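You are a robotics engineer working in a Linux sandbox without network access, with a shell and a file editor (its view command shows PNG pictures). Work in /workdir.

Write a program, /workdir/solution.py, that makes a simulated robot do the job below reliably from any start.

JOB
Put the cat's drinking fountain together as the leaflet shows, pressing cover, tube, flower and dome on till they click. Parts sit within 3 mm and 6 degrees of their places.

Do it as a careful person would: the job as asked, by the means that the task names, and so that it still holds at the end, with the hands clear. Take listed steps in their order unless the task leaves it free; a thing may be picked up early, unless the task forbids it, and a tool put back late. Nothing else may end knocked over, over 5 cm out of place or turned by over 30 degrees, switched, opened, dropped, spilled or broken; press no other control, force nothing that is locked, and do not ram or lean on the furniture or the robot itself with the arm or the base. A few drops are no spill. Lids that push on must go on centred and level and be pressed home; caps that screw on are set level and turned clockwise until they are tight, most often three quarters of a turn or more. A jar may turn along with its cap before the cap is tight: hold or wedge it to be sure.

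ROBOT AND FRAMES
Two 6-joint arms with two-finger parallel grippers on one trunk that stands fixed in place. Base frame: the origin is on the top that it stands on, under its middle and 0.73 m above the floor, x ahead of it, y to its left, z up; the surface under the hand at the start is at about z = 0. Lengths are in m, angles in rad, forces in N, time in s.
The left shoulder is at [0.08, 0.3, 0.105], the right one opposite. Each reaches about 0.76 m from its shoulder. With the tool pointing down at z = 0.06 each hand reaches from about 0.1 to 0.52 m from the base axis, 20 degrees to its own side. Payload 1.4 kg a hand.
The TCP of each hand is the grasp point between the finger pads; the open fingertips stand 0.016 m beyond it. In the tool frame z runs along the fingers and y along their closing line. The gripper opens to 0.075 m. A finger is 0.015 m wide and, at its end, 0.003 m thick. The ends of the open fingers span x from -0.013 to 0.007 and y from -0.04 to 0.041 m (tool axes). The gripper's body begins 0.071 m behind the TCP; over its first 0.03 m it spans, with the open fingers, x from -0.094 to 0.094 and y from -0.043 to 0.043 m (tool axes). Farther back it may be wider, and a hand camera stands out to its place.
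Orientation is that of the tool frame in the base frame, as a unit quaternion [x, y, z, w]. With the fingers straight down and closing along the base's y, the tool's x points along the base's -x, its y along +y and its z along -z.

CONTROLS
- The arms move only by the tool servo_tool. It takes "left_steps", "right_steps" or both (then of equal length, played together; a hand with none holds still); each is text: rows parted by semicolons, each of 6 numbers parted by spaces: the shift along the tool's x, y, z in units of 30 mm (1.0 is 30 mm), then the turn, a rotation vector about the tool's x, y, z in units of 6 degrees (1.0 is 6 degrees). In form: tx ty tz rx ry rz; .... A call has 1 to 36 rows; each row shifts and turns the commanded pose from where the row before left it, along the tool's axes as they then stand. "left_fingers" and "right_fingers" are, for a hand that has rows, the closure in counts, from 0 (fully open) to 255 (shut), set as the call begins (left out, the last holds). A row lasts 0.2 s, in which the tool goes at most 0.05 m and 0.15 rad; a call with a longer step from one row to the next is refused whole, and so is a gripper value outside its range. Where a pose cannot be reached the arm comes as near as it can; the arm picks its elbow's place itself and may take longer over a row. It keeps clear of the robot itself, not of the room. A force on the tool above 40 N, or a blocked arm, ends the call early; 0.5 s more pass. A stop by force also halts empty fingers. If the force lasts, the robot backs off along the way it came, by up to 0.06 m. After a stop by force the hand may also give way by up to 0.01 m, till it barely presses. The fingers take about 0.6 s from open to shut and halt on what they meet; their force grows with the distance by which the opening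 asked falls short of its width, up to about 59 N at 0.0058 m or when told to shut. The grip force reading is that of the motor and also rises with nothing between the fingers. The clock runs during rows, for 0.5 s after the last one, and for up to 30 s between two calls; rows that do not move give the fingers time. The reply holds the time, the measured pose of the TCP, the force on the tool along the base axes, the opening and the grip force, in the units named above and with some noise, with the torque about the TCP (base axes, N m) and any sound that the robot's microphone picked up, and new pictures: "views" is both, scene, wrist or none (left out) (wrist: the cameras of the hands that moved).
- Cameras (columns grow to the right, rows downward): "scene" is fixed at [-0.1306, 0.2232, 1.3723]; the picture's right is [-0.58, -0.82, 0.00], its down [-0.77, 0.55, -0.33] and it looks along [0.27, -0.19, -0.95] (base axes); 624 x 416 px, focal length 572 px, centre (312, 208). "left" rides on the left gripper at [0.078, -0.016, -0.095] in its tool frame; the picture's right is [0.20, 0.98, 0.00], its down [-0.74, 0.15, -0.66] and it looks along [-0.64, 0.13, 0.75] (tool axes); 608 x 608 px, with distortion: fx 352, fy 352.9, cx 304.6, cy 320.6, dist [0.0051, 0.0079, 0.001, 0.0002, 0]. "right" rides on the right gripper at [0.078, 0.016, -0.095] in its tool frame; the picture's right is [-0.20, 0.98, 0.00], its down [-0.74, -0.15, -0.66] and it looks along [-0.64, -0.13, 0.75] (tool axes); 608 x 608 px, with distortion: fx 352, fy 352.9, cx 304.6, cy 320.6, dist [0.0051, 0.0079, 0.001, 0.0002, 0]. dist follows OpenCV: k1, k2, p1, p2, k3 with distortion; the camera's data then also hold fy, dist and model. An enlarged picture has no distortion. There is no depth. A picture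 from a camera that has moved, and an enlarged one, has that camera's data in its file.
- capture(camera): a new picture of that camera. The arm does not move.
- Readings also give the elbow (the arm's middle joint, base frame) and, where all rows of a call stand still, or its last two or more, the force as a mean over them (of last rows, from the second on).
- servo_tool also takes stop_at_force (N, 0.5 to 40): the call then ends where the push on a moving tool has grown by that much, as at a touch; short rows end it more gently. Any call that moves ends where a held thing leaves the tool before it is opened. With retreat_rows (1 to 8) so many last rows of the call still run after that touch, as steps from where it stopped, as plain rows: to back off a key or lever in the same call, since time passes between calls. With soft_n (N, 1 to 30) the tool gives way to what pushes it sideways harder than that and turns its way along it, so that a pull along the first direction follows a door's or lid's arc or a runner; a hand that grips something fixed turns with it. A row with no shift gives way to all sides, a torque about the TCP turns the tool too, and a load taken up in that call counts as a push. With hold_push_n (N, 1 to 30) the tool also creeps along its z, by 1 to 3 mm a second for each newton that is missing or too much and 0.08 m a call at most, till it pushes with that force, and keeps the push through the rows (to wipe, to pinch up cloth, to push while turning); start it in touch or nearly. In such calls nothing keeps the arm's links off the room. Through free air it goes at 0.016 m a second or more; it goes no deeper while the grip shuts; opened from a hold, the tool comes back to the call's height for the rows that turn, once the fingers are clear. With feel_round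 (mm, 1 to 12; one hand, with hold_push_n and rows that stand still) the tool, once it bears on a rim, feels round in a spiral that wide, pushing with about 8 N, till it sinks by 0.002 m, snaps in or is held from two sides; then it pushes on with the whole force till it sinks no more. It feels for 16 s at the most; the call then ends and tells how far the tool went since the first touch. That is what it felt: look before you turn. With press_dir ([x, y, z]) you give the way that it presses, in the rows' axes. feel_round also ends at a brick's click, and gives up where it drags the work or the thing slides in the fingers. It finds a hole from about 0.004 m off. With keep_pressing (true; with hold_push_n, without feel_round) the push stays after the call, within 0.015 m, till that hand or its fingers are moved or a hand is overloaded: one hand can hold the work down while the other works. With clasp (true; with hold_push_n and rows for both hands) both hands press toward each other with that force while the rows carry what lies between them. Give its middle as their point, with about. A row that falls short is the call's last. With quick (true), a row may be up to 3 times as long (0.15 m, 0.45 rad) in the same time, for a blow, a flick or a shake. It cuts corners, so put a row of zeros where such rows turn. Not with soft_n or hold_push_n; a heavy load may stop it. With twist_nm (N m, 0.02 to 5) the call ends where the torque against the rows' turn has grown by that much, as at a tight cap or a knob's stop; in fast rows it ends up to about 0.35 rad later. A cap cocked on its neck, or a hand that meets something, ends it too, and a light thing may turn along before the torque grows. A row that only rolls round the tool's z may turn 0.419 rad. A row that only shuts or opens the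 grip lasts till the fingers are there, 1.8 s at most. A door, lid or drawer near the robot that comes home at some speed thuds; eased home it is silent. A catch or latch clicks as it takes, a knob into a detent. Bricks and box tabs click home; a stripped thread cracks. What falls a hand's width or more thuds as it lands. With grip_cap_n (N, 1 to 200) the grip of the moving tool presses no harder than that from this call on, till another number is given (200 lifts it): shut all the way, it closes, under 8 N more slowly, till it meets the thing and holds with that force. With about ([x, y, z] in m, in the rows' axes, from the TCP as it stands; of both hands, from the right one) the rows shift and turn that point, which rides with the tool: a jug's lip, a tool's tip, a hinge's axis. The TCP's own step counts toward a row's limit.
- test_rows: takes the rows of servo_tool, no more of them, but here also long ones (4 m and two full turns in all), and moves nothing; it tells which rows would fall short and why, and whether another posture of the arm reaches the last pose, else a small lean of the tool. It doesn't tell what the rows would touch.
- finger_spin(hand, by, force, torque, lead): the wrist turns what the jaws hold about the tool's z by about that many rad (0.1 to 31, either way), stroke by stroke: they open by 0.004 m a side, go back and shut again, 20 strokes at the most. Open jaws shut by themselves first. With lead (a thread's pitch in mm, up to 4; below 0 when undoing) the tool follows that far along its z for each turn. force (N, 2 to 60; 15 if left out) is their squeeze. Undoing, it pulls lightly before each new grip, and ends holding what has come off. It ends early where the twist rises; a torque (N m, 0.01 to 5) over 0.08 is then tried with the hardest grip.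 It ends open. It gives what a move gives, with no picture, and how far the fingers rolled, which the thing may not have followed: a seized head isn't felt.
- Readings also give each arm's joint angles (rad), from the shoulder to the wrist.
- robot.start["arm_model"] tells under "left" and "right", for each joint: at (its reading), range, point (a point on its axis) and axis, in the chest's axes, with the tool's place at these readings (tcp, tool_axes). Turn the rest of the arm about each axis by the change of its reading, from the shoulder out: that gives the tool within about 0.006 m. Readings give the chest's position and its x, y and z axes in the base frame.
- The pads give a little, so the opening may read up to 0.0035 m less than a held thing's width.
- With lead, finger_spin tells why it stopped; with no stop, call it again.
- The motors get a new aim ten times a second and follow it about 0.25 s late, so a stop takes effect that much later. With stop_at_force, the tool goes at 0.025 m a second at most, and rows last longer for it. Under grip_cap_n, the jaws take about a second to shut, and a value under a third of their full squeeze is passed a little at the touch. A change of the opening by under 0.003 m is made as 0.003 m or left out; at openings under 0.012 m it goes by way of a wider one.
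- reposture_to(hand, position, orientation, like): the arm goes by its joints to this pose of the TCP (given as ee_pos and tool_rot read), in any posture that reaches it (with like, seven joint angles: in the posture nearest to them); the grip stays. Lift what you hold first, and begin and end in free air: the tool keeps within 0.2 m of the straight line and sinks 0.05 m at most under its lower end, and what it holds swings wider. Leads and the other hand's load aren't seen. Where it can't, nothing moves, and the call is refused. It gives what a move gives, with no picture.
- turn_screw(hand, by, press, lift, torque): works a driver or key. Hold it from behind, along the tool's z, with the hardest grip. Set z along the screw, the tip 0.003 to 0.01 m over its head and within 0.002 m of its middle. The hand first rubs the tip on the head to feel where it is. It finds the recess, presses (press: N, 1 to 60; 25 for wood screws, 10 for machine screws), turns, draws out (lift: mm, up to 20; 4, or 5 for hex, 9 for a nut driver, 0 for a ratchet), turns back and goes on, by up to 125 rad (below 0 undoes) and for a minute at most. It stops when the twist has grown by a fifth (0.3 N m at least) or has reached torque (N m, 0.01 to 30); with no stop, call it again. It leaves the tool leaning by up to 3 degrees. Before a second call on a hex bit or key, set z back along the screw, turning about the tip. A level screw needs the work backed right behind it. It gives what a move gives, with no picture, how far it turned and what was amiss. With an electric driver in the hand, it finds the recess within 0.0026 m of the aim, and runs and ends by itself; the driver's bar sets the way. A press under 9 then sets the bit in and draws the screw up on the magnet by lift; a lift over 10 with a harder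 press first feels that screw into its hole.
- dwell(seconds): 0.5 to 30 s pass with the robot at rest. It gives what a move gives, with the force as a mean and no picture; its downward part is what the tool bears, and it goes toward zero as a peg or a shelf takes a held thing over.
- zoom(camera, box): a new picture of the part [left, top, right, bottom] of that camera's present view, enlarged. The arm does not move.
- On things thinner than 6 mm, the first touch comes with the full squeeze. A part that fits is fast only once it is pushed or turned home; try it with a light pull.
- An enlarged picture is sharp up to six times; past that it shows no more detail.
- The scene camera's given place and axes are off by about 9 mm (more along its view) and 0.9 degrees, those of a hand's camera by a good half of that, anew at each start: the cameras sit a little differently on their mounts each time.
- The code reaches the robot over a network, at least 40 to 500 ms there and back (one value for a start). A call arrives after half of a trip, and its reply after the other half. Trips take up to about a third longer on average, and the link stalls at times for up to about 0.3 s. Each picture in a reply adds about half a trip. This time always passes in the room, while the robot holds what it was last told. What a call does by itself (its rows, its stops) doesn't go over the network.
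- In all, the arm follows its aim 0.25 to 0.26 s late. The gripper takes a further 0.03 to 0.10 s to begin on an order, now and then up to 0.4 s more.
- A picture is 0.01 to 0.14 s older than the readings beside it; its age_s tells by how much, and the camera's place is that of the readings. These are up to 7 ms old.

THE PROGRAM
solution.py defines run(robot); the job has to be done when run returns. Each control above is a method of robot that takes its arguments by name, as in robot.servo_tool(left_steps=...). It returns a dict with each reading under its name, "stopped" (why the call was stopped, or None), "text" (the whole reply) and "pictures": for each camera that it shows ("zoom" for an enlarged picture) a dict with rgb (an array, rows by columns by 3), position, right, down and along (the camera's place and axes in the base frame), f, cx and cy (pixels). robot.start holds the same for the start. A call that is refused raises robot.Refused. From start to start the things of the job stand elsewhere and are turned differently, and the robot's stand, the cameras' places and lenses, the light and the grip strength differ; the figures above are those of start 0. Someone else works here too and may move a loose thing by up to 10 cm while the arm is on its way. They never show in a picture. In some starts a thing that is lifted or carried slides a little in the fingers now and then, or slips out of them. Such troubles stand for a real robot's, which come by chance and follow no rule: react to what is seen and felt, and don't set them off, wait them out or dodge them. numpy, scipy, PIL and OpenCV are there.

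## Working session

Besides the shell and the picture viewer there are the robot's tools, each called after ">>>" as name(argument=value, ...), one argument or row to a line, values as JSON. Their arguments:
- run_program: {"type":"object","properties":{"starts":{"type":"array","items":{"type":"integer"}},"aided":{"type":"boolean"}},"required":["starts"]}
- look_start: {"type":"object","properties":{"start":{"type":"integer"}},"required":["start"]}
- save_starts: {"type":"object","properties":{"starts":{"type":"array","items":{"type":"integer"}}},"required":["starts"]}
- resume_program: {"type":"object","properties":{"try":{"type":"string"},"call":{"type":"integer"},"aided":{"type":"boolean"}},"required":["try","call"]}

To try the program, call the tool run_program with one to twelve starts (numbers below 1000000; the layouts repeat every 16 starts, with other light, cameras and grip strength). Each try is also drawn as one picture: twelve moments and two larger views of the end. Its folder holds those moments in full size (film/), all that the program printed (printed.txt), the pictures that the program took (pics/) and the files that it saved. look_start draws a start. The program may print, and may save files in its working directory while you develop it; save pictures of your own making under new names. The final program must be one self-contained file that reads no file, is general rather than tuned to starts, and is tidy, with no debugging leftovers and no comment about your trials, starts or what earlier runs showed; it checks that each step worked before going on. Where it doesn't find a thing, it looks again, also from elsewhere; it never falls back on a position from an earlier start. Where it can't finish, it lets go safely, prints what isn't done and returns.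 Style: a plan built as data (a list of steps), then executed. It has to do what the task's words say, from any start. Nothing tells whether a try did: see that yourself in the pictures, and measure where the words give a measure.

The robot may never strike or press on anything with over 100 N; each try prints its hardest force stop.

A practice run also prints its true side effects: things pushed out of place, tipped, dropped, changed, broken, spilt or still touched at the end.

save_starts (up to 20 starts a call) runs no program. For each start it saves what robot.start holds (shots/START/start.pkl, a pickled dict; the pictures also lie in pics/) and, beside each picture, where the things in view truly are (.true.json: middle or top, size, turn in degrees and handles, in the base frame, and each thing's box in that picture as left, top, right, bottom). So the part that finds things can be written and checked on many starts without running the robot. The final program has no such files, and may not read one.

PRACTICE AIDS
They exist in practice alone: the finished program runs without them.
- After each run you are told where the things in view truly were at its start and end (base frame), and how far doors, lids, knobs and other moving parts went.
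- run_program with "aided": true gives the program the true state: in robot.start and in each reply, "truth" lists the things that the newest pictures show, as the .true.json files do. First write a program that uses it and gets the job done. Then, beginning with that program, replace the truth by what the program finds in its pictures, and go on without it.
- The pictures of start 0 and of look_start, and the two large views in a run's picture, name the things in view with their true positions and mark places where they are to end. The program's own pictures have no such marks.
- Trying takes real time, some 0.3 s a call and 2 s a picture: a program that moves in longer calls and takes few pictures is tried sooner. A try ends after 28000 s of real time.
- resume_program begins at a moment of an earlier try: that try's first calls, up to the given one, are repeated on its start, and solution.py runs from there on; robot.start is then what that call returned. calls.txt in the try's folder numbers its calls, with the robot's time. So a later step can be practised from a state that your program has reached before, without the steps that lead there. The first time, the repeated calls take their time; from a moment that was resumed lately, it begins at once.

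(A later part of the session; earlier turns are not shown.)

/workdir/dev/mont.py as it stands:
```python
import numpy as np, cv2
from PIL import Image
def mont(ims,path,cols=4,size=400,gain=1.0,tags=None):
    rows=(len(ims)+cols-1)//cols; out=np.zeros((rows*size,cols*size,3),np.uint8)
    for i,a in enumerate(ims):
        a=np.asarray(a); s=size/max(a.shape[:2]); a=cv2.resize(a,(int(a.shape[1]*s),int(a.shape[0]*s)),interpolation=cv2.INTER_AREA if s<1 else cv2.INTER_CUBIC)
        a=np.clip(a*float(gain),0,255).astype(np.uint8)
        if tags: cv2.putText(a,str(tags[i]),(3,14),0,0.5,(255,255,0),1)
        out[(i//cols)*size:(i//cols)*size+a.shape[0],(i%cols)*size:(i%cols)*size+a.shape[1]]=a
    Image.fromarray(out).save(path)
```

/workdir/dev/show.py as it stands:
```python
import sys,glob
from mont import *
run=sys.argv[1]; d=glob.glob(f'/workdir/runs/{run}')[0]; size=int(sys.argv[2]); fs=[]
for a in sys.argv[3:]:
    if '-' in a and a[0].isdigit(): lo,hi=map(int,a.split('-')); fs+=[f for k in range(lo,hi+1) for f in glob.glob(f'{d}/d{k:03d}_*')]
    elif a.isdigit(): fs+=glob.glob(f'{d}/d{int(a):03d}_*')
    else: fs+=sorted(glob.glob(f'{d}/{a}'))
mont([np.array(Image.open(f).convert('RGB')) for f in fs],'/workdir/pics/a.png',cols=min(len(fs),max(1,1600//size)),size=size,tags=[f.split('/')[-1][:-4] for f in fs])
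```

```bash
cd /workdir; cat runs/037_start101/notes.txt | cut -c1-270
```

```text
#744 t0 start l 0.66 [ 0.2  0.2 33.9  0.4  0.4 -0. ] r 0.65 [ 0.2 -0.1 34.   0.6  0.8 -0. ] False [-5.0, 3.2, -1.9] [([0.376, -0.014, 0.086], 180), ([0.377, -0.015, 0.125], 1)]
#747 t1349 glided l 0.66 [ 0.6 -0.4 29.5  0.2  0.2 -0. ] r 0.66 [ 0.6 -0.7 29.4  0.3  0.6 -0. ] False [4.2, -4.5, 4.8] [([0.376, -0.015, 0.086], 180), ([0.377, -0.015, 0.12], 1)]
#749 t1353   state  aim-read [ -4.6   4.1 -12.3   1.9   2.1   0. ] F [2.9, -3.3, 8.7] gap 0.0228 None []
#751 t1353 bear 4 l 0.66 [ 0.6 -0.5 29.4  0.1  0.1 -0. ] r 0.65 [ 0.6 -0.6 29.3  0.2  0.4 -0. ] False [2.9, -3.3, 8.7] [([0.376, -0.015, 0.086], 180), ([0.377, -0.015, 0.12], 0)]
#752 t1355   state  aim-read [ -9.    8.  -24.3   3.8   4.1   0.1] F [-1.4, 1.1, 8.2] gap 0.0228 None []
#754 t1355 bear 8 l 0.67 [ 0.5 -0.4 29.4  0.   0.2 -0. ] r 0.65 [ 0.5 -0.6 29.3  0.1  0.4 -0. ] False [-1.4, 1.1, 8.2] [([0.376, -0.015, 0.086], 180), ([0.377, -0.015, 0.12], 0)]
#755 t1358   state  aim-read [-14.3  13.7 -38.7   5.9   6.6   0.2] F [-4.2, 3.3, 11.4] gap 0.0228 None []
#757 t1358 bear 13 l 0.66 [ 0.6 -0.6 29.3  0.1  0.3 -0. ] r 0.65 [ 0.6 -0.7 29.2  0.1  0.4 -0. ] False [-4.2, 3.3, 11.4] [([0.377, -0.015, 0.086], 180), ([0.377, -0.015, 0.12], 0)]
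#758 t1360   state  aim-read [-20.6  18.5 -52.2   8.2   9.1   0.2] F [0.6, -1.1, 20.0] gap 0.0228 None []
#760 t1360 bear 18 l 0.69 [ 0.7 -0.7 29.2  0.   0.3 -0. ] r 0.65 [ 0.6 -0.7 29.2  0.2  0.4 -0. ] False [0.6, -1.1, 20.0] [([0.377, -0.015, 0.086], 180), ([0.377, -0.015, 0.12], 0)]
#761 t1362   state  aim-read [-26.2  23.3 -63.8  10.2  11.4   0.1] F [-1.9, 1.7, 22.7] gap 0.0228 None []
#763 t1362 bear 23 l 0.68 [ 1.  -1.  29.2 -0.   0.5 -0. ] r 0.66 [ 0.8 -0.7 29.1  0.2  0.4 -0. ] False [-1.9, 1.7, 22.7] [([0.377, -0.015, 0.086], 180), ([0.377, -0.015, 0.12], 0)]
#764 t1364   state  aim-read [-32.   28.7 -72.1  11.8  13.4   0.2] F [-3.4, 2.1, 24.4] gap 0.0228 None []
#766 t1364 bear 28 l 0.67 [ 1.4 -1.4 29.2 -0.3  0.7 -0. ] r 0.66 [ 0.8 -0.8 29.2  0.2  0.5 -0. ] False [-3.4, 2.1, 24.4] [([0.377, -0.015, 0.086], 180), ([0.377, -0.015, 0.12], 0)]
#767 t1366   state  aim-read [-37.4  32.2 -84.2  13.6  15.3   0.1] F [-1.2, 0.1, 31.0] gap 0.0228 None []
#769 t1366 bear 33 l 0.69 [ 1.4 -1.5 29.2 -0.2  0.8 -0. ] r 0.66 [ 0.9 -0.8 29.1  0.2  0.5 -0. ] False [-1.2, 0.1, 31.0] [([0.377, -0.015, 0.086], 180), ([0.377, -0.015, 0.12], 0)]
#772 t1371 eased l 0.66 [ 0.9 -0.8 29.4 -0.   0.3 -0. ] r 0.64 [ 0.8 -0.9 29.3  0.1  0.5 -0. ] False [-5.1, 4.5, 3.7] [([0.377, -0.015, 0.086], 180), ([0.377, -0.015, 0.12], 0)]
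#775 t1382   state  aim-read [ -6.    6.5 -15.4   5.6   5.8   0. ] F [1.65, -1.84, 18.91] gap 0.0228 None []
#776 t1382 hold_push 20 l 0.71 [ 0.9 -1.4 29.2  0.4  0.5 -0. ] False [-0.3, 1.2, 21.0] [([0.377, -0.016, 0.086], 179), ([0.377, -0.016, 0.12], 1)]
#777 t1388   state  aim-read [-6.8  7.4 -7.2  7.4  7.6  0. ] F [-2.88, 2.29, 28.16] gap 0.023 None []
#778 t1388 hold_push 30 l 0.71 [ 1.9 -2.6 29.1  0.9  1.3 -0. ] False [-4.6, 3.2, 32.6] [([0.378, -0.017, 0.086], 178), ([0.378, -0.018, 0.12], 2)]
#779 t1393   state  aim-read [-6.9  7.7 -6.8  7.7  7.9  0.2] F [-3.97, 3.5, 32.59] gap 0.023 None []
#780 t1393 hold_push 30 l 0.47 [ 2.8 -3.6 29.  -1.6 -0.6 -0. ] False [-3.1, 3.7, 32.3] [([0.378, -0.017, 0.086], 178), ([0.379, -0.018, 0.12], 2)]
#788 t1408 unloaded l 0.7 [ 1.1 -1.6 30.5  5.7  7.4 -0. ] False [-7.0, 5.3, 3.3] [([0.378, -0.017, 0.087], 178), ([0.38, -0.019, 0.122], 10)]
Traceback (most recent call last):
  File "solution.py", line 2297, in stage
    try: f()
         ~^^
  File "solution.py", line 2321, in _
    w.release(a,home); rel('released',[a]); checkpoint(w,'flower')
    ~~~~~~~~~^^^^^^^^
  File "solution.py", line 1809, in release
    arm.reach(shifted(arm.tool, 0.022 * Z), 6 * MM)
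    ~~~~~~~~~^^^^^^^^^^^^^^^^^^^^^^^^^^^^^^^^^^^^^^
  File "solution.py", line 798, in reach
    self.glide(goal)
    ~~~~~~~~~~^^^^^^
  File "solution.py", line 782, in glide
    postures = self.line(goal)
  File "solution.py", line 777, in line
    raise Mishap(f"the {self.name} arm cannot reach where it should go")
<run_path>.Mishap: the left arm cannot reach where it should go

#797 t1440 inspect dome sup 0.66 n178 err[-0.1  2.7  2.4] tilt 0.7/0 pic 1
#805 t1473 take dome sup 0.59 n135 err[ 2.  -2.9  1.5] tilt 1.2/0 pic 2 [ 2.2 -5.5 -0.9  0.3 -0.6  0. ]
#812 t1488 reached [-0.3  0.2  0.1  0.2 -0.   0.2]
#813 t1491 gap 0.031
#815 t1492 grip dome sup 0.50 n109 err[ 2.3 -2.9  1.9] tilt 0.9/0 pic 3 [ 0.1  1.4 -1.7 -0.2  0.3  0.1]
CHECKPOINT dome_held call 815
pic 4
pic 5
#824 t1511 grip dome sup 0.54 n115 err[-2.4 -0.   2.4] tilt 1.7/0 pic 6 [ 1.1 -0.8 -1.8  0.6 -0.6 -0.4]
#828 t1519 compare r pic 7 0.58/93 0.03/256 [ 2.   0.6 -1.1] [ 5.2 -3.9 -0.8  2.   0.6 -0.5]
#829 t1519 compare l pic 8 0.46/109 0.07/240 [-0.8  1.3 -2.3] [ 0.6  0.9 -3.1  0.8 -0.2  1.2]
#829 t1519 measure [ 0.  0.  0.  0.  0. -0.] to home [-0.2  0.  14.  -0.2  0.3 -0.1]
Traceback (most recent call last):
  File "solution.py", line 2297, in stage
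    try: f()
         ~^^
  File "solution.py", line 2333, in _
    w.install(arm,step)
    ~~~~~~~~~^^^^^^^^^^
  File "solution.py", line 1979, in install
    fitting.arrive()
    ~~~~~~~~~~~~~~^^
  File "solution.py", line 2072, in arrive
    raise Mishap(f"the {step.part} and its seat cannot be seen")
<run_path>.Mishap: the dome and its seat cannot be seen

   truth [([0.378, -0.015, 0.146], 2)]
   truth [([0.437, 0.216, 0.022], 180)]
```

```bash
cd /workdir; ls -la runs/*/log.p* | awk '{print $5,$9}'; ls runs/037_start101; grep -n '"flower"' runs/034_start1/solution.py | cut -c1-200; nproc; free -m
```

```text
6677146 runs/007_start1/log.pkl
30495211 runs/008_start1/log.pkl
28930055 runs/008_start11/log.pkl
30493058 runs/008_start3/log.pkl
28929123 runs/008_start7/log.pkl
28930890 runs/008_start8/log.pkl
34324770 runs/010_start0/log.pkl
34315406 runs/011_start10/log.pkl
34325287 runs/011_start11/log.pkl
34323008 runs/011_start12/log.pkl
34323996 runs/011_start2/log.pkl
34315940 runs/011_start7/log.pkl
38955931 runs/012_start1/log.pkl
12375226 runs/013_start1/log.pkl
8947008 runs/015_start1/log.pkl
19098445 runs/016_start1/log.pkl
30311677 runs/017_start1/log.pkl
10141929 runs/018_start1/log.pkl
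6764894 runs/019_start1/log.pkl
3368476 runs/020_start1/log.pkl
11371263 runs/021_start1/log.pkl
21409808 runs/022_start1/log.pkl
2265843 runs/023_start1/log.pkl
2261513 runs/024_start1/log.pkl
13638336 runs/025_start1/log.pkl
4477333 runs/026_start1/log.pkl
5593073 runs/027_start1/log.pkl
13461893 runs/028_start1/log.pkl
26998159 runs/029_start1/log.pkl
4508868 runs/030_start1/log.pkl
1274279 runs/031_start1/log.pkl
27886847 runs/032_start1/log.pkl
16769858 runs/033_start1/log.pkl
16644482 runs/035_start98/log.pks
26862414 runs/035_start99/log.pks
4080602 runs/036_start101/log.pks
3113500 runs/037_start101/log.pks
calls.txt
cp_dome_held.pkl
d001_inspect_dome.jpg
d002_take_dome.jpg
d003_grip_dome.jpg
d004_snap.jpg
d005_snap.jpg
d006_grip_dome.jpg
d007_compare.jpg
d008_compare.jpg
film
film.png
log.pks
notes.txt
pics
printed.txt
solution.py
276:    "flower": Shape([(5, 0), (12, 0), (12, 26), (5, 26)],
1017:    "flower": Looks((), (0, 180)),
2117:    Step("flower", "tube", 48, (16,), 10, Hold(24, 18.5, 18), (Hold(24, 3.5, 180),), click=True),
2118:    Step("dome", "flower", 18, (14,), 8, Hold(32, 7, 18), click=True),
2
               total        used        free      shared  buff/cache   available
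Mem:            3984         282        3788          13          76        3702
Swap:              0           0           0
```

```bash
cd /workdir/dev; python show.py 037_start101 400 1-8
```

```text
(no output)
```

View /workdir/pics/a.png

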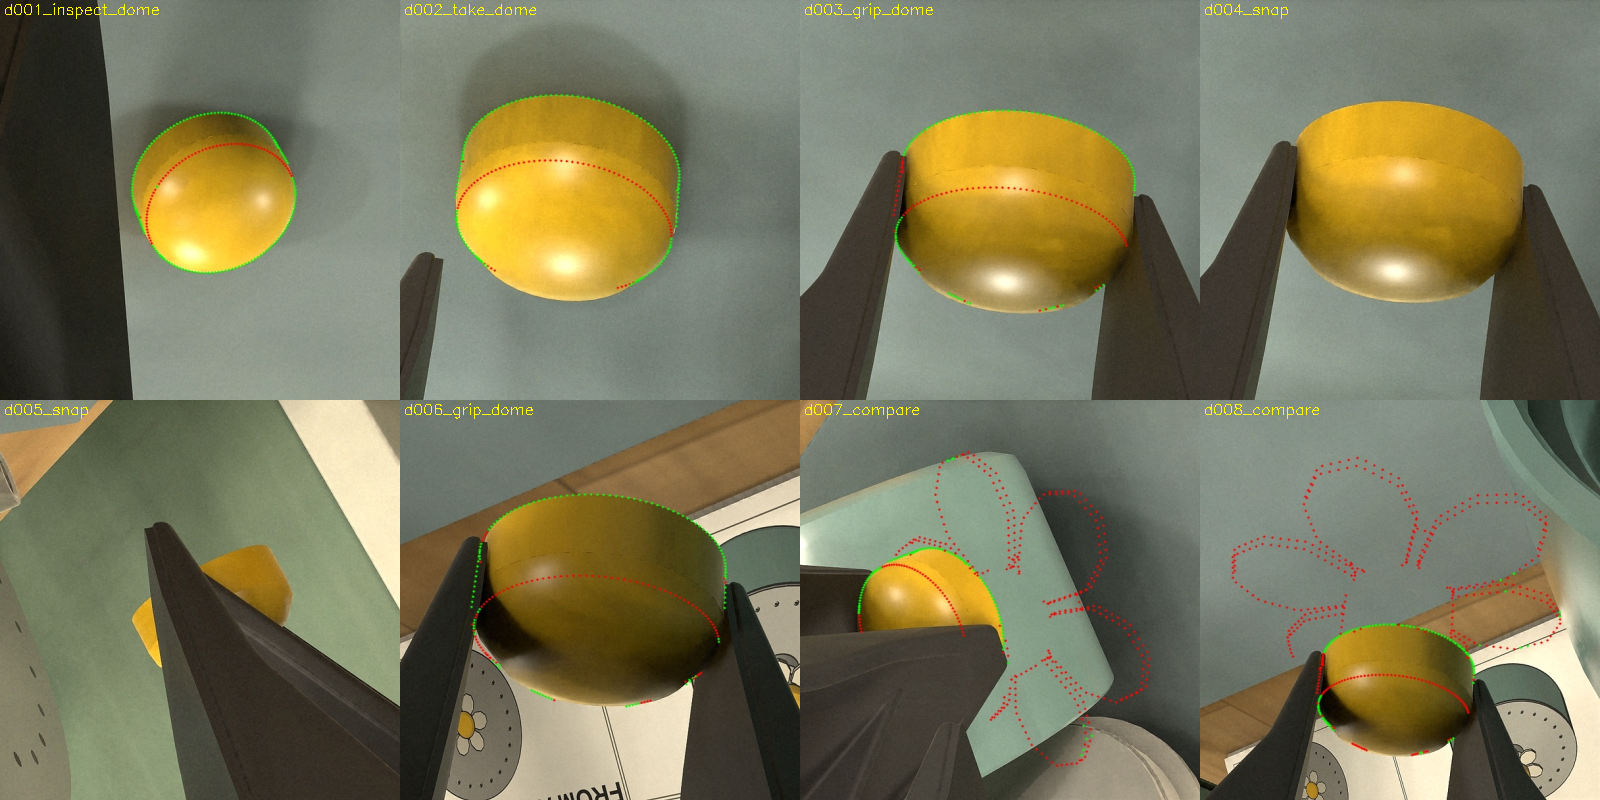

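View /workdir/runs/037_start101/film.png

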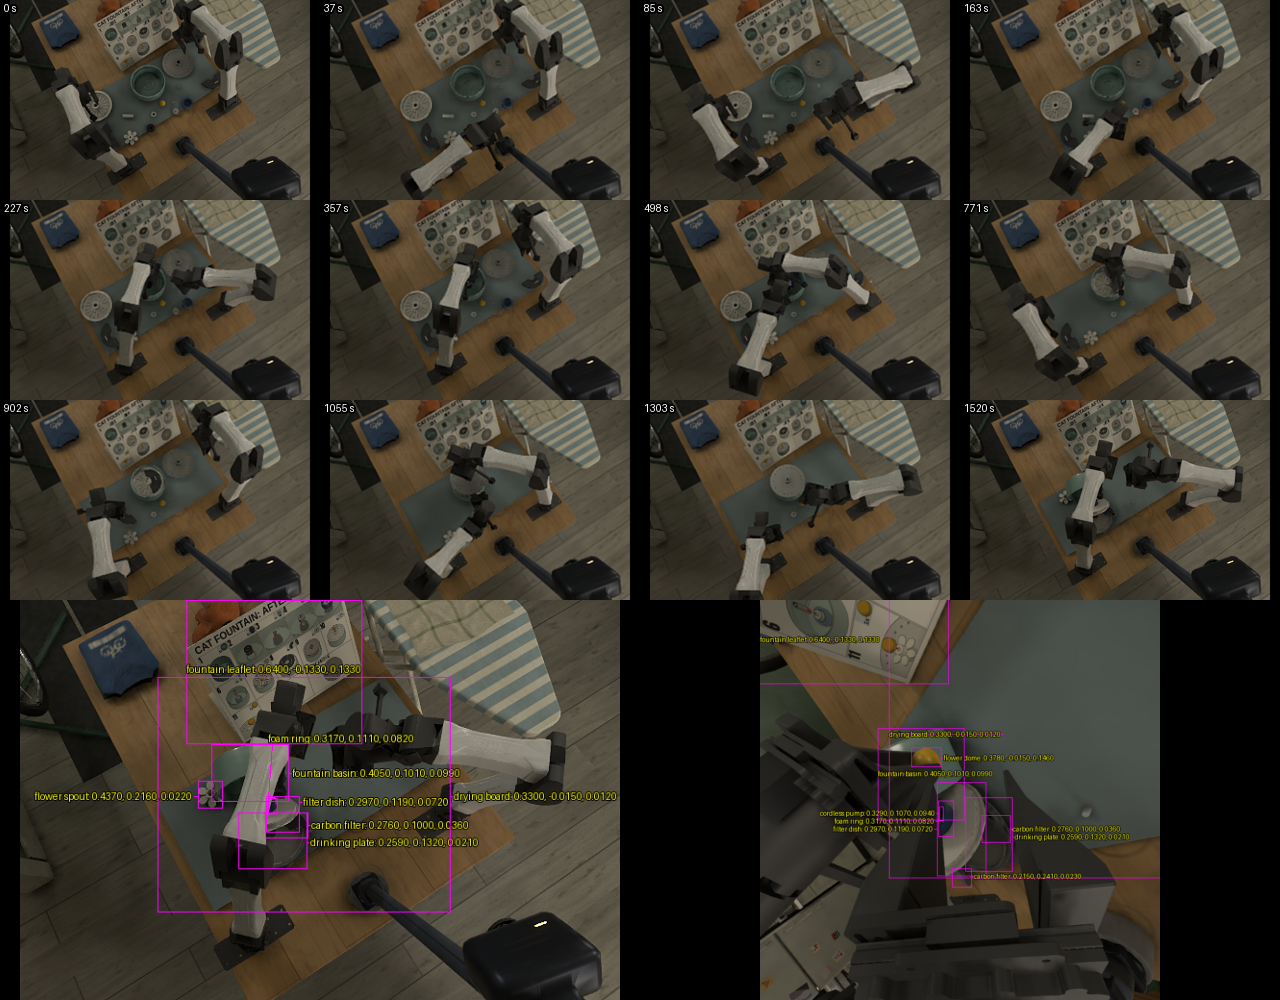

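```bash
cd /workdir; sed -n '/CHECKPOINT cover/,/STEP foam/p' runs/035_start96/notes.txt | grep -v "miss" | cut -c1-150 | head -62; echo; sed -n '/CHECKPOINT cover/,/STEP foam/p' runs/035_start102/notes.txt | cut -c1-150 | head -40
```

```text
CHECKPOINT cover call 232
#238 t462 inspect foam ring sup 0.91 n266 err[ 1.2  1.3 -1.3] tilt 13.0/13 pic 44
#260 t522 take foam ring sup 0.91 n329 err[ 0.8  0.5 -1.3] tilt 12.9/13 pic 45 [-0.4 -0.8  0.  -0.2  0.1 -0. ]
#270 t534 reached [ 0.2  0.2  0.9 -0.2 -0.1 -0.1]
#271 t535 gap 0.0575
#273 t537 grip foam ring sup 0.35 n300 err[-1.7  0.5 16.4] tilt 11.2/12 pic 46 [ 4.1  0.   5.7 -0.6  1.4 -0. ]
#273 t537 grip foam ring sup 0.87 n319 err[ 1.6  0.7 -0.9] tilt 12.1/12 pic 47 [ 3.2  0.1 23.4 -0.1  0.4 -0. ]
#276 t544 grip foam ring sup 0.07 n312 err[222.7 207.5  68.8] tilt 4.6/12 pic 48 [ 4.2  1.   0.  -1.2  4.7  0.1]
#276 t544 grip foam ring sup 0.09 n334 err[220.4 212.3  63.1] tilt 5.1/12 pic 49 [ 7.6  0.5  5.9 -1.2 -4.6 -0.4]
#276 t544 grip foam ring sup 0.09 n331 err[220.1 213.4  65.4] tilt 2.8/12 pic 50 [ 9.3  0.7  3.8 -1.5 -2.  -0.3]
foam ring: the foam ring has slipped out of the fingers
#288 t556 suspect foam ring sup 0.40 n180 err[205.8 550.5  10.6] tilt 24.2/12 pic
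#294 t572 doubtful foam ring sup 0.07 n257 err[201.3 549.9  11.2] tilt 26.7/12 pic
#294 t572 inspect foam ring sup 0.25 n198 err[208.2 559.7  26.2] tilt 90.5/12 pic 51
#294 t572 suspect foam ring sup 0.24 n181 err[-56.2 408.4  -0.4] tilt 11.6/12 pic
#300 t591 doubtful foam ring sup 0.01 n279 err[-52.9 407.5  -3.6] tilt 13.3/12 pic
#300 t591 inspect foam ring sup 0.06 n187 err[-47.6 414.3  15.5] tilt 89.2/12 pic 52
#300 t591 suspect foam ring sup 0.22 n193 err[333.4  66.3  28. ] tilt 92.7/12 pic
#306 t606 doubtful foam ring sup 0.15 n216 err[348.8  70.4  29.2] tilt 97.8/12 pic
#306 t606 inspect foam ring sup 0.11 n197 err[321.9  76.5  16.1] tilt 93.3/12 pic 53
#372 t724 suspect foam ring sup 0.77 n298 err[ 0.7  1.8 -2. ] tilt 11.8/12 pic
#378 t739 inspect foam ring sup 0.90 n254 err[ 0.1 -2.3 -0.9] tilt 11.8/12 pic 54
#384 t755 take foam ring sup 0.88 n336 err[-1.8 -0.1  1.1] tilt 11.3/12 pic 55 [-2.   2.3  2.   0.3  0.4  0.1]
#388 t761 reached [-0.1 -0.4  0.8  0.2 -0.2  0.3]
#389 t763 gap 0.056
#391 t764 grip foam ring sup 0.45 n310 err[-1.5 -1.3 -0. ] tilt 11.9/12 pic 56 [-0.3 -0.2 -0.4 -2.6  0.1 -1.7]
#391 t764 grip foam ring sup 0.45 n311 err[-1.5 -1.4 -0. ] tilt 11.9/12 pic 57 [-0.3 -0.2 -0.4 -2.5  0.  -1.7]
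#391 t764 grip foam ring sup 0.45 n310 err[-1.5 -1.3  0. ] tilt 11.9/12 pic 58 [-0.3 -0.2 -0.4 -2.6  0.  -1.7]
#394 t772 grip foam ring sup 0.48 n306 err[-0.5 -1.4 -0.4] tilt 4.6/3 pic 59 [-0.8  0.2 -0.8 -2.7 -0.6 -1.9]
#404 t791 inspect foam ring sup 0.84 n295 err[-0.1  0.7 -0.4] tilt 0.3/0 pic 60
#409 t800 take foam ring sup 0.87 n286 err[ 0.   0.1 -1.3] tilt 0.3/0 pic 61 [ 0.1 -0.6 -0.9  0.   0.1  0. ]
#415 t814 reached [-0.5 -0.2  0.7 -0.1  0.1 -0.1]
#416 t815 gap 0.056
#418 t817 grip foam ring sup 0.47 n242 err[ 2.3 -0.8 -1.8] tilt 1.2/0 pic 62 [ 0.1  0.1  0.6 -0.6 -0.3  0.1]
#418 t817 grip foam ring sup 0.50 n244 err[ 3.6  0.3 -3. ] tilt 1.8/0 pic 63 [-1.4 -0.1  2.2 -0.4 -1.   0.1]
#421 t824 grip foam ring sup 0.49 n243 err[ 2.2  1.5 -1. ] tilt 0.6/1 pic 64 [ 0.  -0.1 -0.9  0.1  0.2 -0. ]
#426 t835 compare l pic 65 0.83/109 0.80/152 [-1.4  0.4 -2.4] [-2.4 -3.7 -0.8 -0.8  1.   0. ]
#427 t835 compare r pic 66 0.46/242 0.50/50 [-0.3  0.  -0.6] [-1.7 -1.   0.4 -0.2  0.8 -0. ]
#427 t835 measure [-2.8 -1.3  1.  -0.4  0.8  0. ] to home [-3.1 -0.6 52.8 -0.3  0.7  0.1]
#430 t841 compare l pic 67 0.81/103 0.37/30 [-1.4  1.2 -2.1] [-1.  -3.9 -1.9  2.2 -2.5  0. ]
#431 t841 compare r pic 68 0.54/259 0.62/153 [-0.7 -0.1 -0.9] [ 0.8  0.9 -1.8  3.6 -4.2  0. ]
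#431 t841 measure [ 1.   0.5 -0.   1.6 -2.   0. ] to home [ 1.5  1.5 26.7  2.3 -2.8  0.1]
#433 t845 compare l pic 69 0.81/106 0.44/29 [-1.9  1.6 -1.7] [-1.9 -2.5 -1.4  2.1 -2.7 -0. ]
#434 t845 compare r pic 70 0.54/259 0.52/161 [-1.3  0.4 -0.8] [ 0.3  1.6 -2.1  3.6 -4.1 -0. ]
#434 t845 measure [-0.5  0.8 -0.5  0.9 -1.2 -0. ] to home [ 0.1  1.2 28.7  1.9 -2.   0. ]
#441 t861 compare l pic 71 0.83/106 0.37/23 [-2.   0.6 -2.1] [-0.6 -4.1 -1.8  2.2 -2.6 -0. ]
#442 t861 compare r pic 72 0.48/256 0.58/173 [-0.9 -0.7 -1. ] [-1.2 -0.5 -0.2  2.7 -3.6  0. ]
#442 t861 measure [ 0.6 -0.6 -0.1  0.2 -0.4 -0. ] to home [ 1.8  1.9 28.9  1.1 -1.4  0.3]
#449 t877 compare l pic 73 0.81/105 0.36/20 [-1.7  1.  -2.4] [-1.4 -3.2 -1.9  2.3 -2.6 -0. ]
#450 t877 compare r pic 74 0.52/257 0.58/174 [-1.4  0.2 -0.5] [-0.2  1.3 -1.7  3.7 -4.  -0. ]
#450 t877 measure [ 0.2  1.  -0.5  0.5 -0.4 -0. ] to home [ 2.   1.3 28.3  1.3 -1.3 -0. ]
#451 t880 entered [ 0.2 -0.5 14.1 -0.1  0.3  0. ] [-3.5, -3.2, -0.4]
#452 t880 compare l pic 75 0.79/95 0.44/22 [-1.8  0.5 -2.4] [-1.2 -1.6 -0.2  4.4 -4.9 -0. ]
#453 t880 compare r pic 76 0.62/229 0.75/272 [-1.1  0.7 -0.7] [ 1.   2.8 -2.   6.6 -6.1 -0.1]
#453 t880 measure [ 1.   1.5 -0.1  1.4 -1.1 -0. ] to home [ 1.2  1.  13.9  1.3 -0.7  0. ]
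#455 t884 set [-0.4  1.  -2.6  0.1  0.4  0.1] [-1.0, -1.1, 1.1]
#458 t887 compare r pic 77 0.69/198 0.77/337 [-1.3  0.8 -1.7] [-0.   0.1  0.1  0.5 -0.1  0. ]
#458 t887 check [-0.   0.1  0.1  0.5 -0.1  0. ]
#458 t887 STEP foam ring True real 1881 cpu 208 rss 355

CHECKPOINT cover call 270
#276 t569 inspect foam ring sup 0.91 n298 err[-0.   1.1  0. ] tilt 0.1/0 pic 56
#281 t579 take foam ring sup 0.90 n300 err[-0.  -0.1 -0.2] tilt 0.1/0 pic 57 [ 0.  -1.2 -0.2  0.1  0.  -0. ]
#286 t589 reached [-0.7 -0.5  0.3  0.1 -0.   0. ]
#287 t590   !! stopped in row 3 (right hand): the held thing left the tool; the commanded pose is now the measured one None
#287 t590 gap 0.056
#289 t592 grip foam ring sup 0.60 n267 err[ 2.3  0.5 -1.6] tilt 2.1/1 pic 58 [-1.6 -0.4  1.9 -0.2 -1.6  0. ]
#294 t611 grip foam ring sup 0.61 n263 err[ 1.2  2.6 -1.6] tilt 1.2/1 pic 59 [ 0.4  0.   0.5  0.1  0.1 -0. ]
#299 t624 compare l pic 60 0.71/101 0.79/166 [-2.3 -0.9 -2.7] [-6.3 -1.   0.4 -1.8  1.8  0. ]
#300 t624 compare r pic 61 0.62/267 0.76/152 [-4.3  1.7 -1.2] [-4.1  1.8 -1.4  0.  -0.   0. ]
#300 t624 measure [-6.3  0.5  1.3 -0.8  0.8  0. ] to home [-5.3  1.4 54.4 -0.4  0.7  0.1]
#303 t631 compare l pic 62 0.76/106 0.27/16 [-2.6  0.5 -2. ] [-5.1 -1.4  0.3 -0.3 -1.3 -0. ]
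#304 t631 compare r pic 63 0.61/275 0.74/202 [-4.4  1.5 -1.1] [-3.1  2.1 -0.7  1.4 -3.3 -0. ]
#304 t631 measure [ 1.4  0.5  0.3  0.9 -1.6 -0. ] to home [ 2.3  1.2 27.3  1.4 -2.3  0.3]
#304 t631 miss [-1.6 -0.5 -0.3 -0.8  1.6  0. ]
#311 t647 compare l pic 64 0.72/103 0.19/21 [-2.6  0.5 -2. ] [-5.  -1.3  0.5 -0.5 -1.4 -0. ]
#312 t647 compare r pic 65 0.63/276 0.74/230 [-4.4  1.9 -0.9] [-2.9  2.4 -0.8  1.4 -3.3 -0. ]
#312 t647 measure [ 0.7  0.5 -0.6  0.5 -0.9 -0. ] to home [ 1.8  0.8 24.5  1.1 -1.5  0.2]
#312 t647 miss [-1.1 -0.1  2.5 -0.5  0.8  0. ]
#319 t664 compare l pic 66 0.74/102 0.27/12 [-2.8  0.4 -2. ] [-4.9  0.4 -0.1  2.5 -3.6 -0. ]
#320 t664 compare r pic 67 0.52/280 0.73/197 [-4.3  1.7 -0.9] [-3.3  3.3 -1.   4.  -5.3 -0.1]
#320 t664 measure [-0.   1.1 -0.7  1.3 -1.3 -0. ] to home [ 2.9  1.2 28.1  2.  -2.3 -0. ]
#320 t664 miss [-2.2 -0.5 -1.1 -1.4  1.6  0. ]
#326 t678 compare l pic 68 0.70/98 0.14/13 [-4.  -0.7 -1. ] [-5.1  0.1  1.1  3.7 -5.7 -0. ]
#327 t678 compare r pic 69 0.41/285 0.76/243 [-4.6  1.9 -1.1] [-3.6  3.  -0.1  4.7 -6.4 -0.1]
#327 t678 measure [ 0.3  0.2 -0.1  1.1 -1.2 -0. ] to home [ 0.9  0.5 24.8  1.6 -1.8  0.1]
#327 t678 miss [-0.2  0.1  2.2 -1.   1.1  0. ]
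#328 t681 entered [-0.2 -0.  15.3  0.8 -0.9  0. ] [-3.5, -3.5, -0.3]
#329 t681 compare l pic 70 0.75/87 0.00/7 [-0.  0. -0.] [-0.8  2.1  2.5  6.2 -7.5 -0.1]
#330 t681 compare r pic 71 0.22/246 0.83/305 [-4.3  1.9 -1. ] [-5.5 -0.8 -1.8  0.8 -1.7  0. ]
#330 t681 measure [ 0.  0.  0.  0. -0.  0.] to home [-0.2 -0.  15.3  0.8 -0.9  0. ]
#332 t685 set [ 0.7  0.3 -0.8  0.1 -0.2 -0. ] [-6.8, -4.7, 1.3]
#335 t688 compare r pic 72 0.82/223 0.85/343 [-4.4  2.1 -1.8] [ 0.  -0.1  0.3  0.3  0.  -0. ]
#335 t688 check [ 0.  -0.1  0.3  0.3  0.  -0. ]
#335 t688 STEP foam ring True real 1591 cpu 157 rss 353
```

```bash
cd /workdir; sed -n '/CHECKPOINT cover/,/STEP foam/p' runs/035_start100/notes.txt | grep -v "miss" | cut -c1-150 | head -45; sed -n 173,182p runs/035_start102/notes.txt | cut -c1-150; sed -n '/CHECKPOINT survey/,/STEP pump/p' runs/035_start102/notes.txt | cut -c1-170 | head -24
```

```text
CHECKPOINT cover call 222
#228 t444 inspect foam ring sup 0.90 n298 err[-0.2 -0.7  1.9] tilt 0.8/0 pic 38
#233 t453 take foam ring sup 0.87 n294 err[0.6 0.4 0.7] tilt 0.2/0 pic 39 [ 0.9  1.1 -1.2 -0.2 -0.9  0. ]
#237 t460 reached [-0.9 -0.2  0.4 -0.2  0.1  0.2]
#238 t462   !! stopped in row 1 (right hand): the held thing left the tool; the commanded pose is now the measured one None
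#238 t462 gap 0.0544
foam ring: the fingers did not close on the foam ring
#246 t474 inspect foam ring sup 0.91 n284 err[-0.1 -1.7  1.3] tilt 0.6/0 pic 40
#251 t482 take foam ring sup 0.93 n290 err[0.6 0.1 0.8] tilt 0.1/0 pic 41 [ 0.8  1.8 -0.5  0.1 -0.5  0. ]
#256 t489 reached [ 0.9  1.6  2.1  0.5 -0.5  0.2]
#257 t490   !! stopped in row 2 (right hand): the held thing left the tool; the commanded pose is now the measured one None
#257 t490 gap 0.0546
foam ring: the fingers did not close on the foam ring
#265 t504 inspect foam ring sup 0.91 n282 err[ 0.7 -0.4  0.8] tilt 0.6/0 pic 42
#272 t528 take foam ring sup 0.89 n289 err[ 1.6 -2.1  1.6] tilt 0.5/0 pic 43 [ 0.9 -1.7  0.9 -0.  -0.1  0. ]
#278 t538 reached [ 0.2 -0.2  1.8 -0.1 -0.  -0.1]
#279 t539   !! stopped in row 3 (left hand): the held thing left the tool; the commanded pose is now the measured one None
#279 t539 gap 0.0559
#281 t540 grip foam ring sup 0.55 n255 err[ 2.6 -3.8  2.4] tilt 1.2/0 pic 44 [-2.9  1.2 -1.   0.6 -0.2 -0.1]
#284 t546 grip foam ring sup 0.61 n248 err[ 4.3 -1.2 -0.3] tilt 2.1/1 pic 45 [-2.4 -1.   2.4 -0.4 -1.1  0.5]
#288 t554 compare r pic 46 0.68/130 0.83/183 [-0.4 -0.7 -1.5] [-3.6  3.7 -0.7  0.6  1.5 -0. ]
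#289 t554 compare l pic 47 0.60/248 0.66/119 [-1.2 -1.3 -1.4] [-1.3 -1.4 -1.5 -0.1 -0.1  0. ]
#289 t554 measure [-3.7  0.5  1.2  0.2  0.6 -0. ] to home [-4.2  1.4 55.2 -0.5  0.6  0.2]
#293 t562 compare r pic 48 0.76/114 0.51/75 [-0.7  0.3 -1.8] [-3.2  3.5 -4.4 -6.1 -5.5 -0. ]
#294 t562 compare l pic 49 0.25/247 0.73/176 [-2.8  0.5 -2.1] [-1.7  0.1 -4.1 -3.8 -2.  -0. ]
#294 t562 measure [-0.2 -1.2 -2.3 -2.5 -2.4 -0. ] to home [ 0.6 -1.7 25.1 -3.2 -3.  -0.2]
#299 t573 compare r pic 50 0.74/113 0.48/59 [-0.8 -1.8 -0.8] [-2.8  0.4 -2.8 -6.1 -5.7 -0. ]
#300 t573 compare l pic 51 0.26/268 0.71/182 [-1.7 -0.3 -1.5] [-1.2 -0.8 -3.7 -4.1 -4.2 -0. ]
#300 t573 measure [ 0.8 -0.4 -0.6 -1.5 -1.5 -0. ] to home [ 1.1 -0.7 26.5 -2.1 -2.   0.1]
#303 t579 compare r pic 52 0.79/111 0.46/61 [-1.7 -3.   0.4] [-2.9  1.2 -3.6 -6.  -6.  -0. ]
#304 t579 compare l pic 53 0.33/257 0.76/186 [-1.1 -0.3 -1.9] [-0.9 -1.2 -4.8 -5.2 -5.3 -0. ]
#304 t579 measure [ 0.  -0.  -0.5 -0.9 -1.  -0. ] to home [ 0.7 -0.4 25.6 -1.7 -1.7  0. ]
#309 t589 compare r pic 54 0.18/124 0.33/52 [-1.3 -0.9 -0.8] [-3.5  0.9 -0.9 -1.8 -1.3  0. ]
#310 t589 compare l pic 55 0.13/252 0.75/180 [-1.2 -1.2 -1.8] [-1.  -0.9 -0.5 -1.  -0.9  0. ]
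#310 t589 measure [0. 0. 0. 0. 0. 0.] to home [ 0.7 -0.4 28.5 -0.8 -0.7  0.1]
#311 t591 entered [-0.5  0.6 18.7  0.2  0.3 -0.1] [-1.3, 2.0, 1.4]
#312 t591 compare r pic 56 0.76/103 0.32/80 [-1.7 -2.4  0.1] [-2.2  0.6 -3.6 -9.  -4.1  0.4]
#313 t591 compare l pic 57 0.18/223 0.80/223 [-1.2 -0.9 -1.2] [-2.6 -1.5 -1.8 -2.3  0.1  0.2]
#313 t591 measure [0. 0. 0. 0. 0. 0.] to home [-0.5  0.6 18.7  0.2  0.3 -0.1]
#316 t597 compare r pic 58 0.74/107 0.45/47 [-0.9 -0.8 -1.2] [ -2.   -0.9  -4.2 -10.7  -5.    0.4]
#317 t597 compare l pic 59 0.15/246 0.75/181 [-1.1 -1.1 -1.6] [-2.1 -1.1 -2.1 -1.5  1.4  0.2]
#317 t597 measure [ 1.  -0.9 -1.4 -3.2 -0.3  0.1] to home [ 2.  -1.  25.6 -3.9 -0.9  0.2]
foam ring: the left arm cannot reach where it should go
#320 t600 grip foam ring sup 0.62 n281 err[ 1.8 -2.4  0.3] tilt 13.5/11 pic 60 [ -2.5  -1.    4.3   3.2 -13.9   0.3]
foam ring: the left arm cannot reach where it should go
#353 t726 grip tube sup 0.68 n147 err[-2.  -0.1  1.1] tilt 90.3/90 pic 75 [ 0.6 -0.5 -0.1  0.  -0.3 -0.5]
#353 t726 meeting [0.73, -0.43, 2.33, 0.22, 1.1, -0.42] [0.75, -0.09, 1.67, 0.98, 1.04, -0.88] 3.5496
#354 t726 meeting [0.89, -0.14, 1.95, 0.35, 1.34, -0.64] [0.49, -0.4, 1.95, 0.8, 0.93, -1.05] 3.507
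#355 t726 meeting [0.44, 0.05, 1.5, 1.1, 0.83, -1.64] [1.01, -0.23, 1.93, 0.3, 1.81, -0.5] 3.4624
#356 t726 meeting [0.73, -0.43, 2.33, 0.22, 1.1, -0.42] [0.72, -0.12, 1.73, 0.93, 0.98, -0.89] 3.4046
#357 t726 meeting [0.86, -0.44, 1.86, 1.12, 1.27, -0.63] [0.99, -0.47, 2.19, 0.24, 1.11, -0.31] 3.3861
#358 t726 meeting [0.28, -0.03, 1.94, 1.15, 0.64, -0.96] [0.71, 0.28, 1.5, 0.82, 0.68, -0.42] 3.3704
#359 t726 meeting [1.2, -1.15, 2.51, 0.49, 1.85, -0.21] [1.16, 0.08, 1.29, 1.13, 1.26, -0.92] 3.355
#360 t726 meeting [1.39, -0.84, 2.64, -0.13, 2.45, -0.57] [1.04, -0.13, 1.58, 0.94, 1.27, -1.49] 3.3342
#361 t726 meeting [0.66, 0.01, 2.13, -0.24, 0.52, -1.13] [1.23, -0.26, 1.86, 0.9, 2.33, -0.43] 3.3163
CHECKPOINT survey call 70
#76 t146 inspect pump sup 0.62 n400 err[-0.4  1.   2.3] tilt 19.5/20 pic 1
#83 t168 take pump sup 0.62 n366 err[0.3 4.7 2.6] tilt 19.9/20 pic 2 [ 0.8  3.6  0.4 -0.3 -0.5 -0.1]
#87 t176 reached [-0.2  0.1  0.6  0.3  0.2 -0.2]
#88 t179 gap 0.041
#90 t181 grip pump sup 0.70 n298 err[-0.2  4.9  2.7] tilt 19.6/19 pic 3 [-1.8 -2.  -2.2  0.  -0.2 -0. ]
#93 t191 grip pump sup 0.63 n298 err[-2.9  0.8  1.3] tilt 0.3/1 pic 4 [-0.3  1.7  0.1 -0.  -0.  -0.3]
#97 t200 compare r pic 5 0.45/231 0.42/62 [-5.1  1.4 -0. ] [-0.   0.5 -1.1  0.7  0.3 -0. ]
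#98 t200 compare l pic 6 0.62/298 0.41/45 [-0.   0.5 -1.5] [-0.   0.7 -1.1  0.  -0.   0. ]
#98 t200 measure [ 0.   0.6 -1.2  0.3  0.1 -0. ] to home [-1.3  1.7 10.   0.3  0.4  0.1]
#101 t206 compare r pic 7 0.41/238 0.41/59 [-5.   0.9  0.6] [ 1.   2.2 -2.4  1.   0.1  0. ]
#102 t206 compare l pic 8 0.62/298 0.42/46 [ 0.6  0.9 -2.1] [ 0.7  1.  -2.2 -0.1  0.  -0. ]
#102 t206 measure [ 0.6  0.6 -0.6  0.1 -0.   0. ] to home [ 1.3  0.1 11.  -0.4 -0.6  0. ]
#102 t206 miss [-0.5 -1.   1.  -0.2  0.1 -0. ]
#104 t210 compare r pic 9 0.40/236 0.43/60 [-5.3  0.8  0.5] [ 0.5  1.6 -1.3  1.1  0.9 -0. ]
#105 t210 compare l pic 10 0.61/298 0.41/47 [ 1.   1.4 -2.2] [ 1.   1.3 -1.8 -0.  -0.1  0. ]
#105 t210 measure [ 0.3  0.2  0.  -0.1 -0.1 -0. ] to home [ 1.3 -0.7 12.1 -0.8 -0.5 -0.1]
#105 t210 miss [-0.5 -0.1 -0.1  0.2 -0.1 -0. ]
#106 t213 entered [-0.1  0.6  1.8  0.2  0.4 -0.1] [-2.6, 3.7, -0.2]
#107 t213 compare r pic 11 0.34/193 0.38/55 [-6.3 -3.2  4. ] [-0.3 -3.1  3.2  0.7  0.5 -0. ]
#108 t213 compare l pic 12 0.62/297 0.45/44 [ 0.9  1.1 -1.5] [ 1.2  1.1 -1.1  0.  -0.  -0. ]
#108 t213 measure [ 0.3 -0.3  0.5 -0.1 -0.   0. ] to home [ 0.2  0.3  2.3  0.1  0.3 -0.1]
#109 t216 set [-0.4 -0.1  0.1 -0.1  0.3 -0. ] [4.2, -3.4, 3.7]
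#111 t219   !! stopped in row 2 (left hand): the held thing left the tool; the commanded pose is now the measured one None
```

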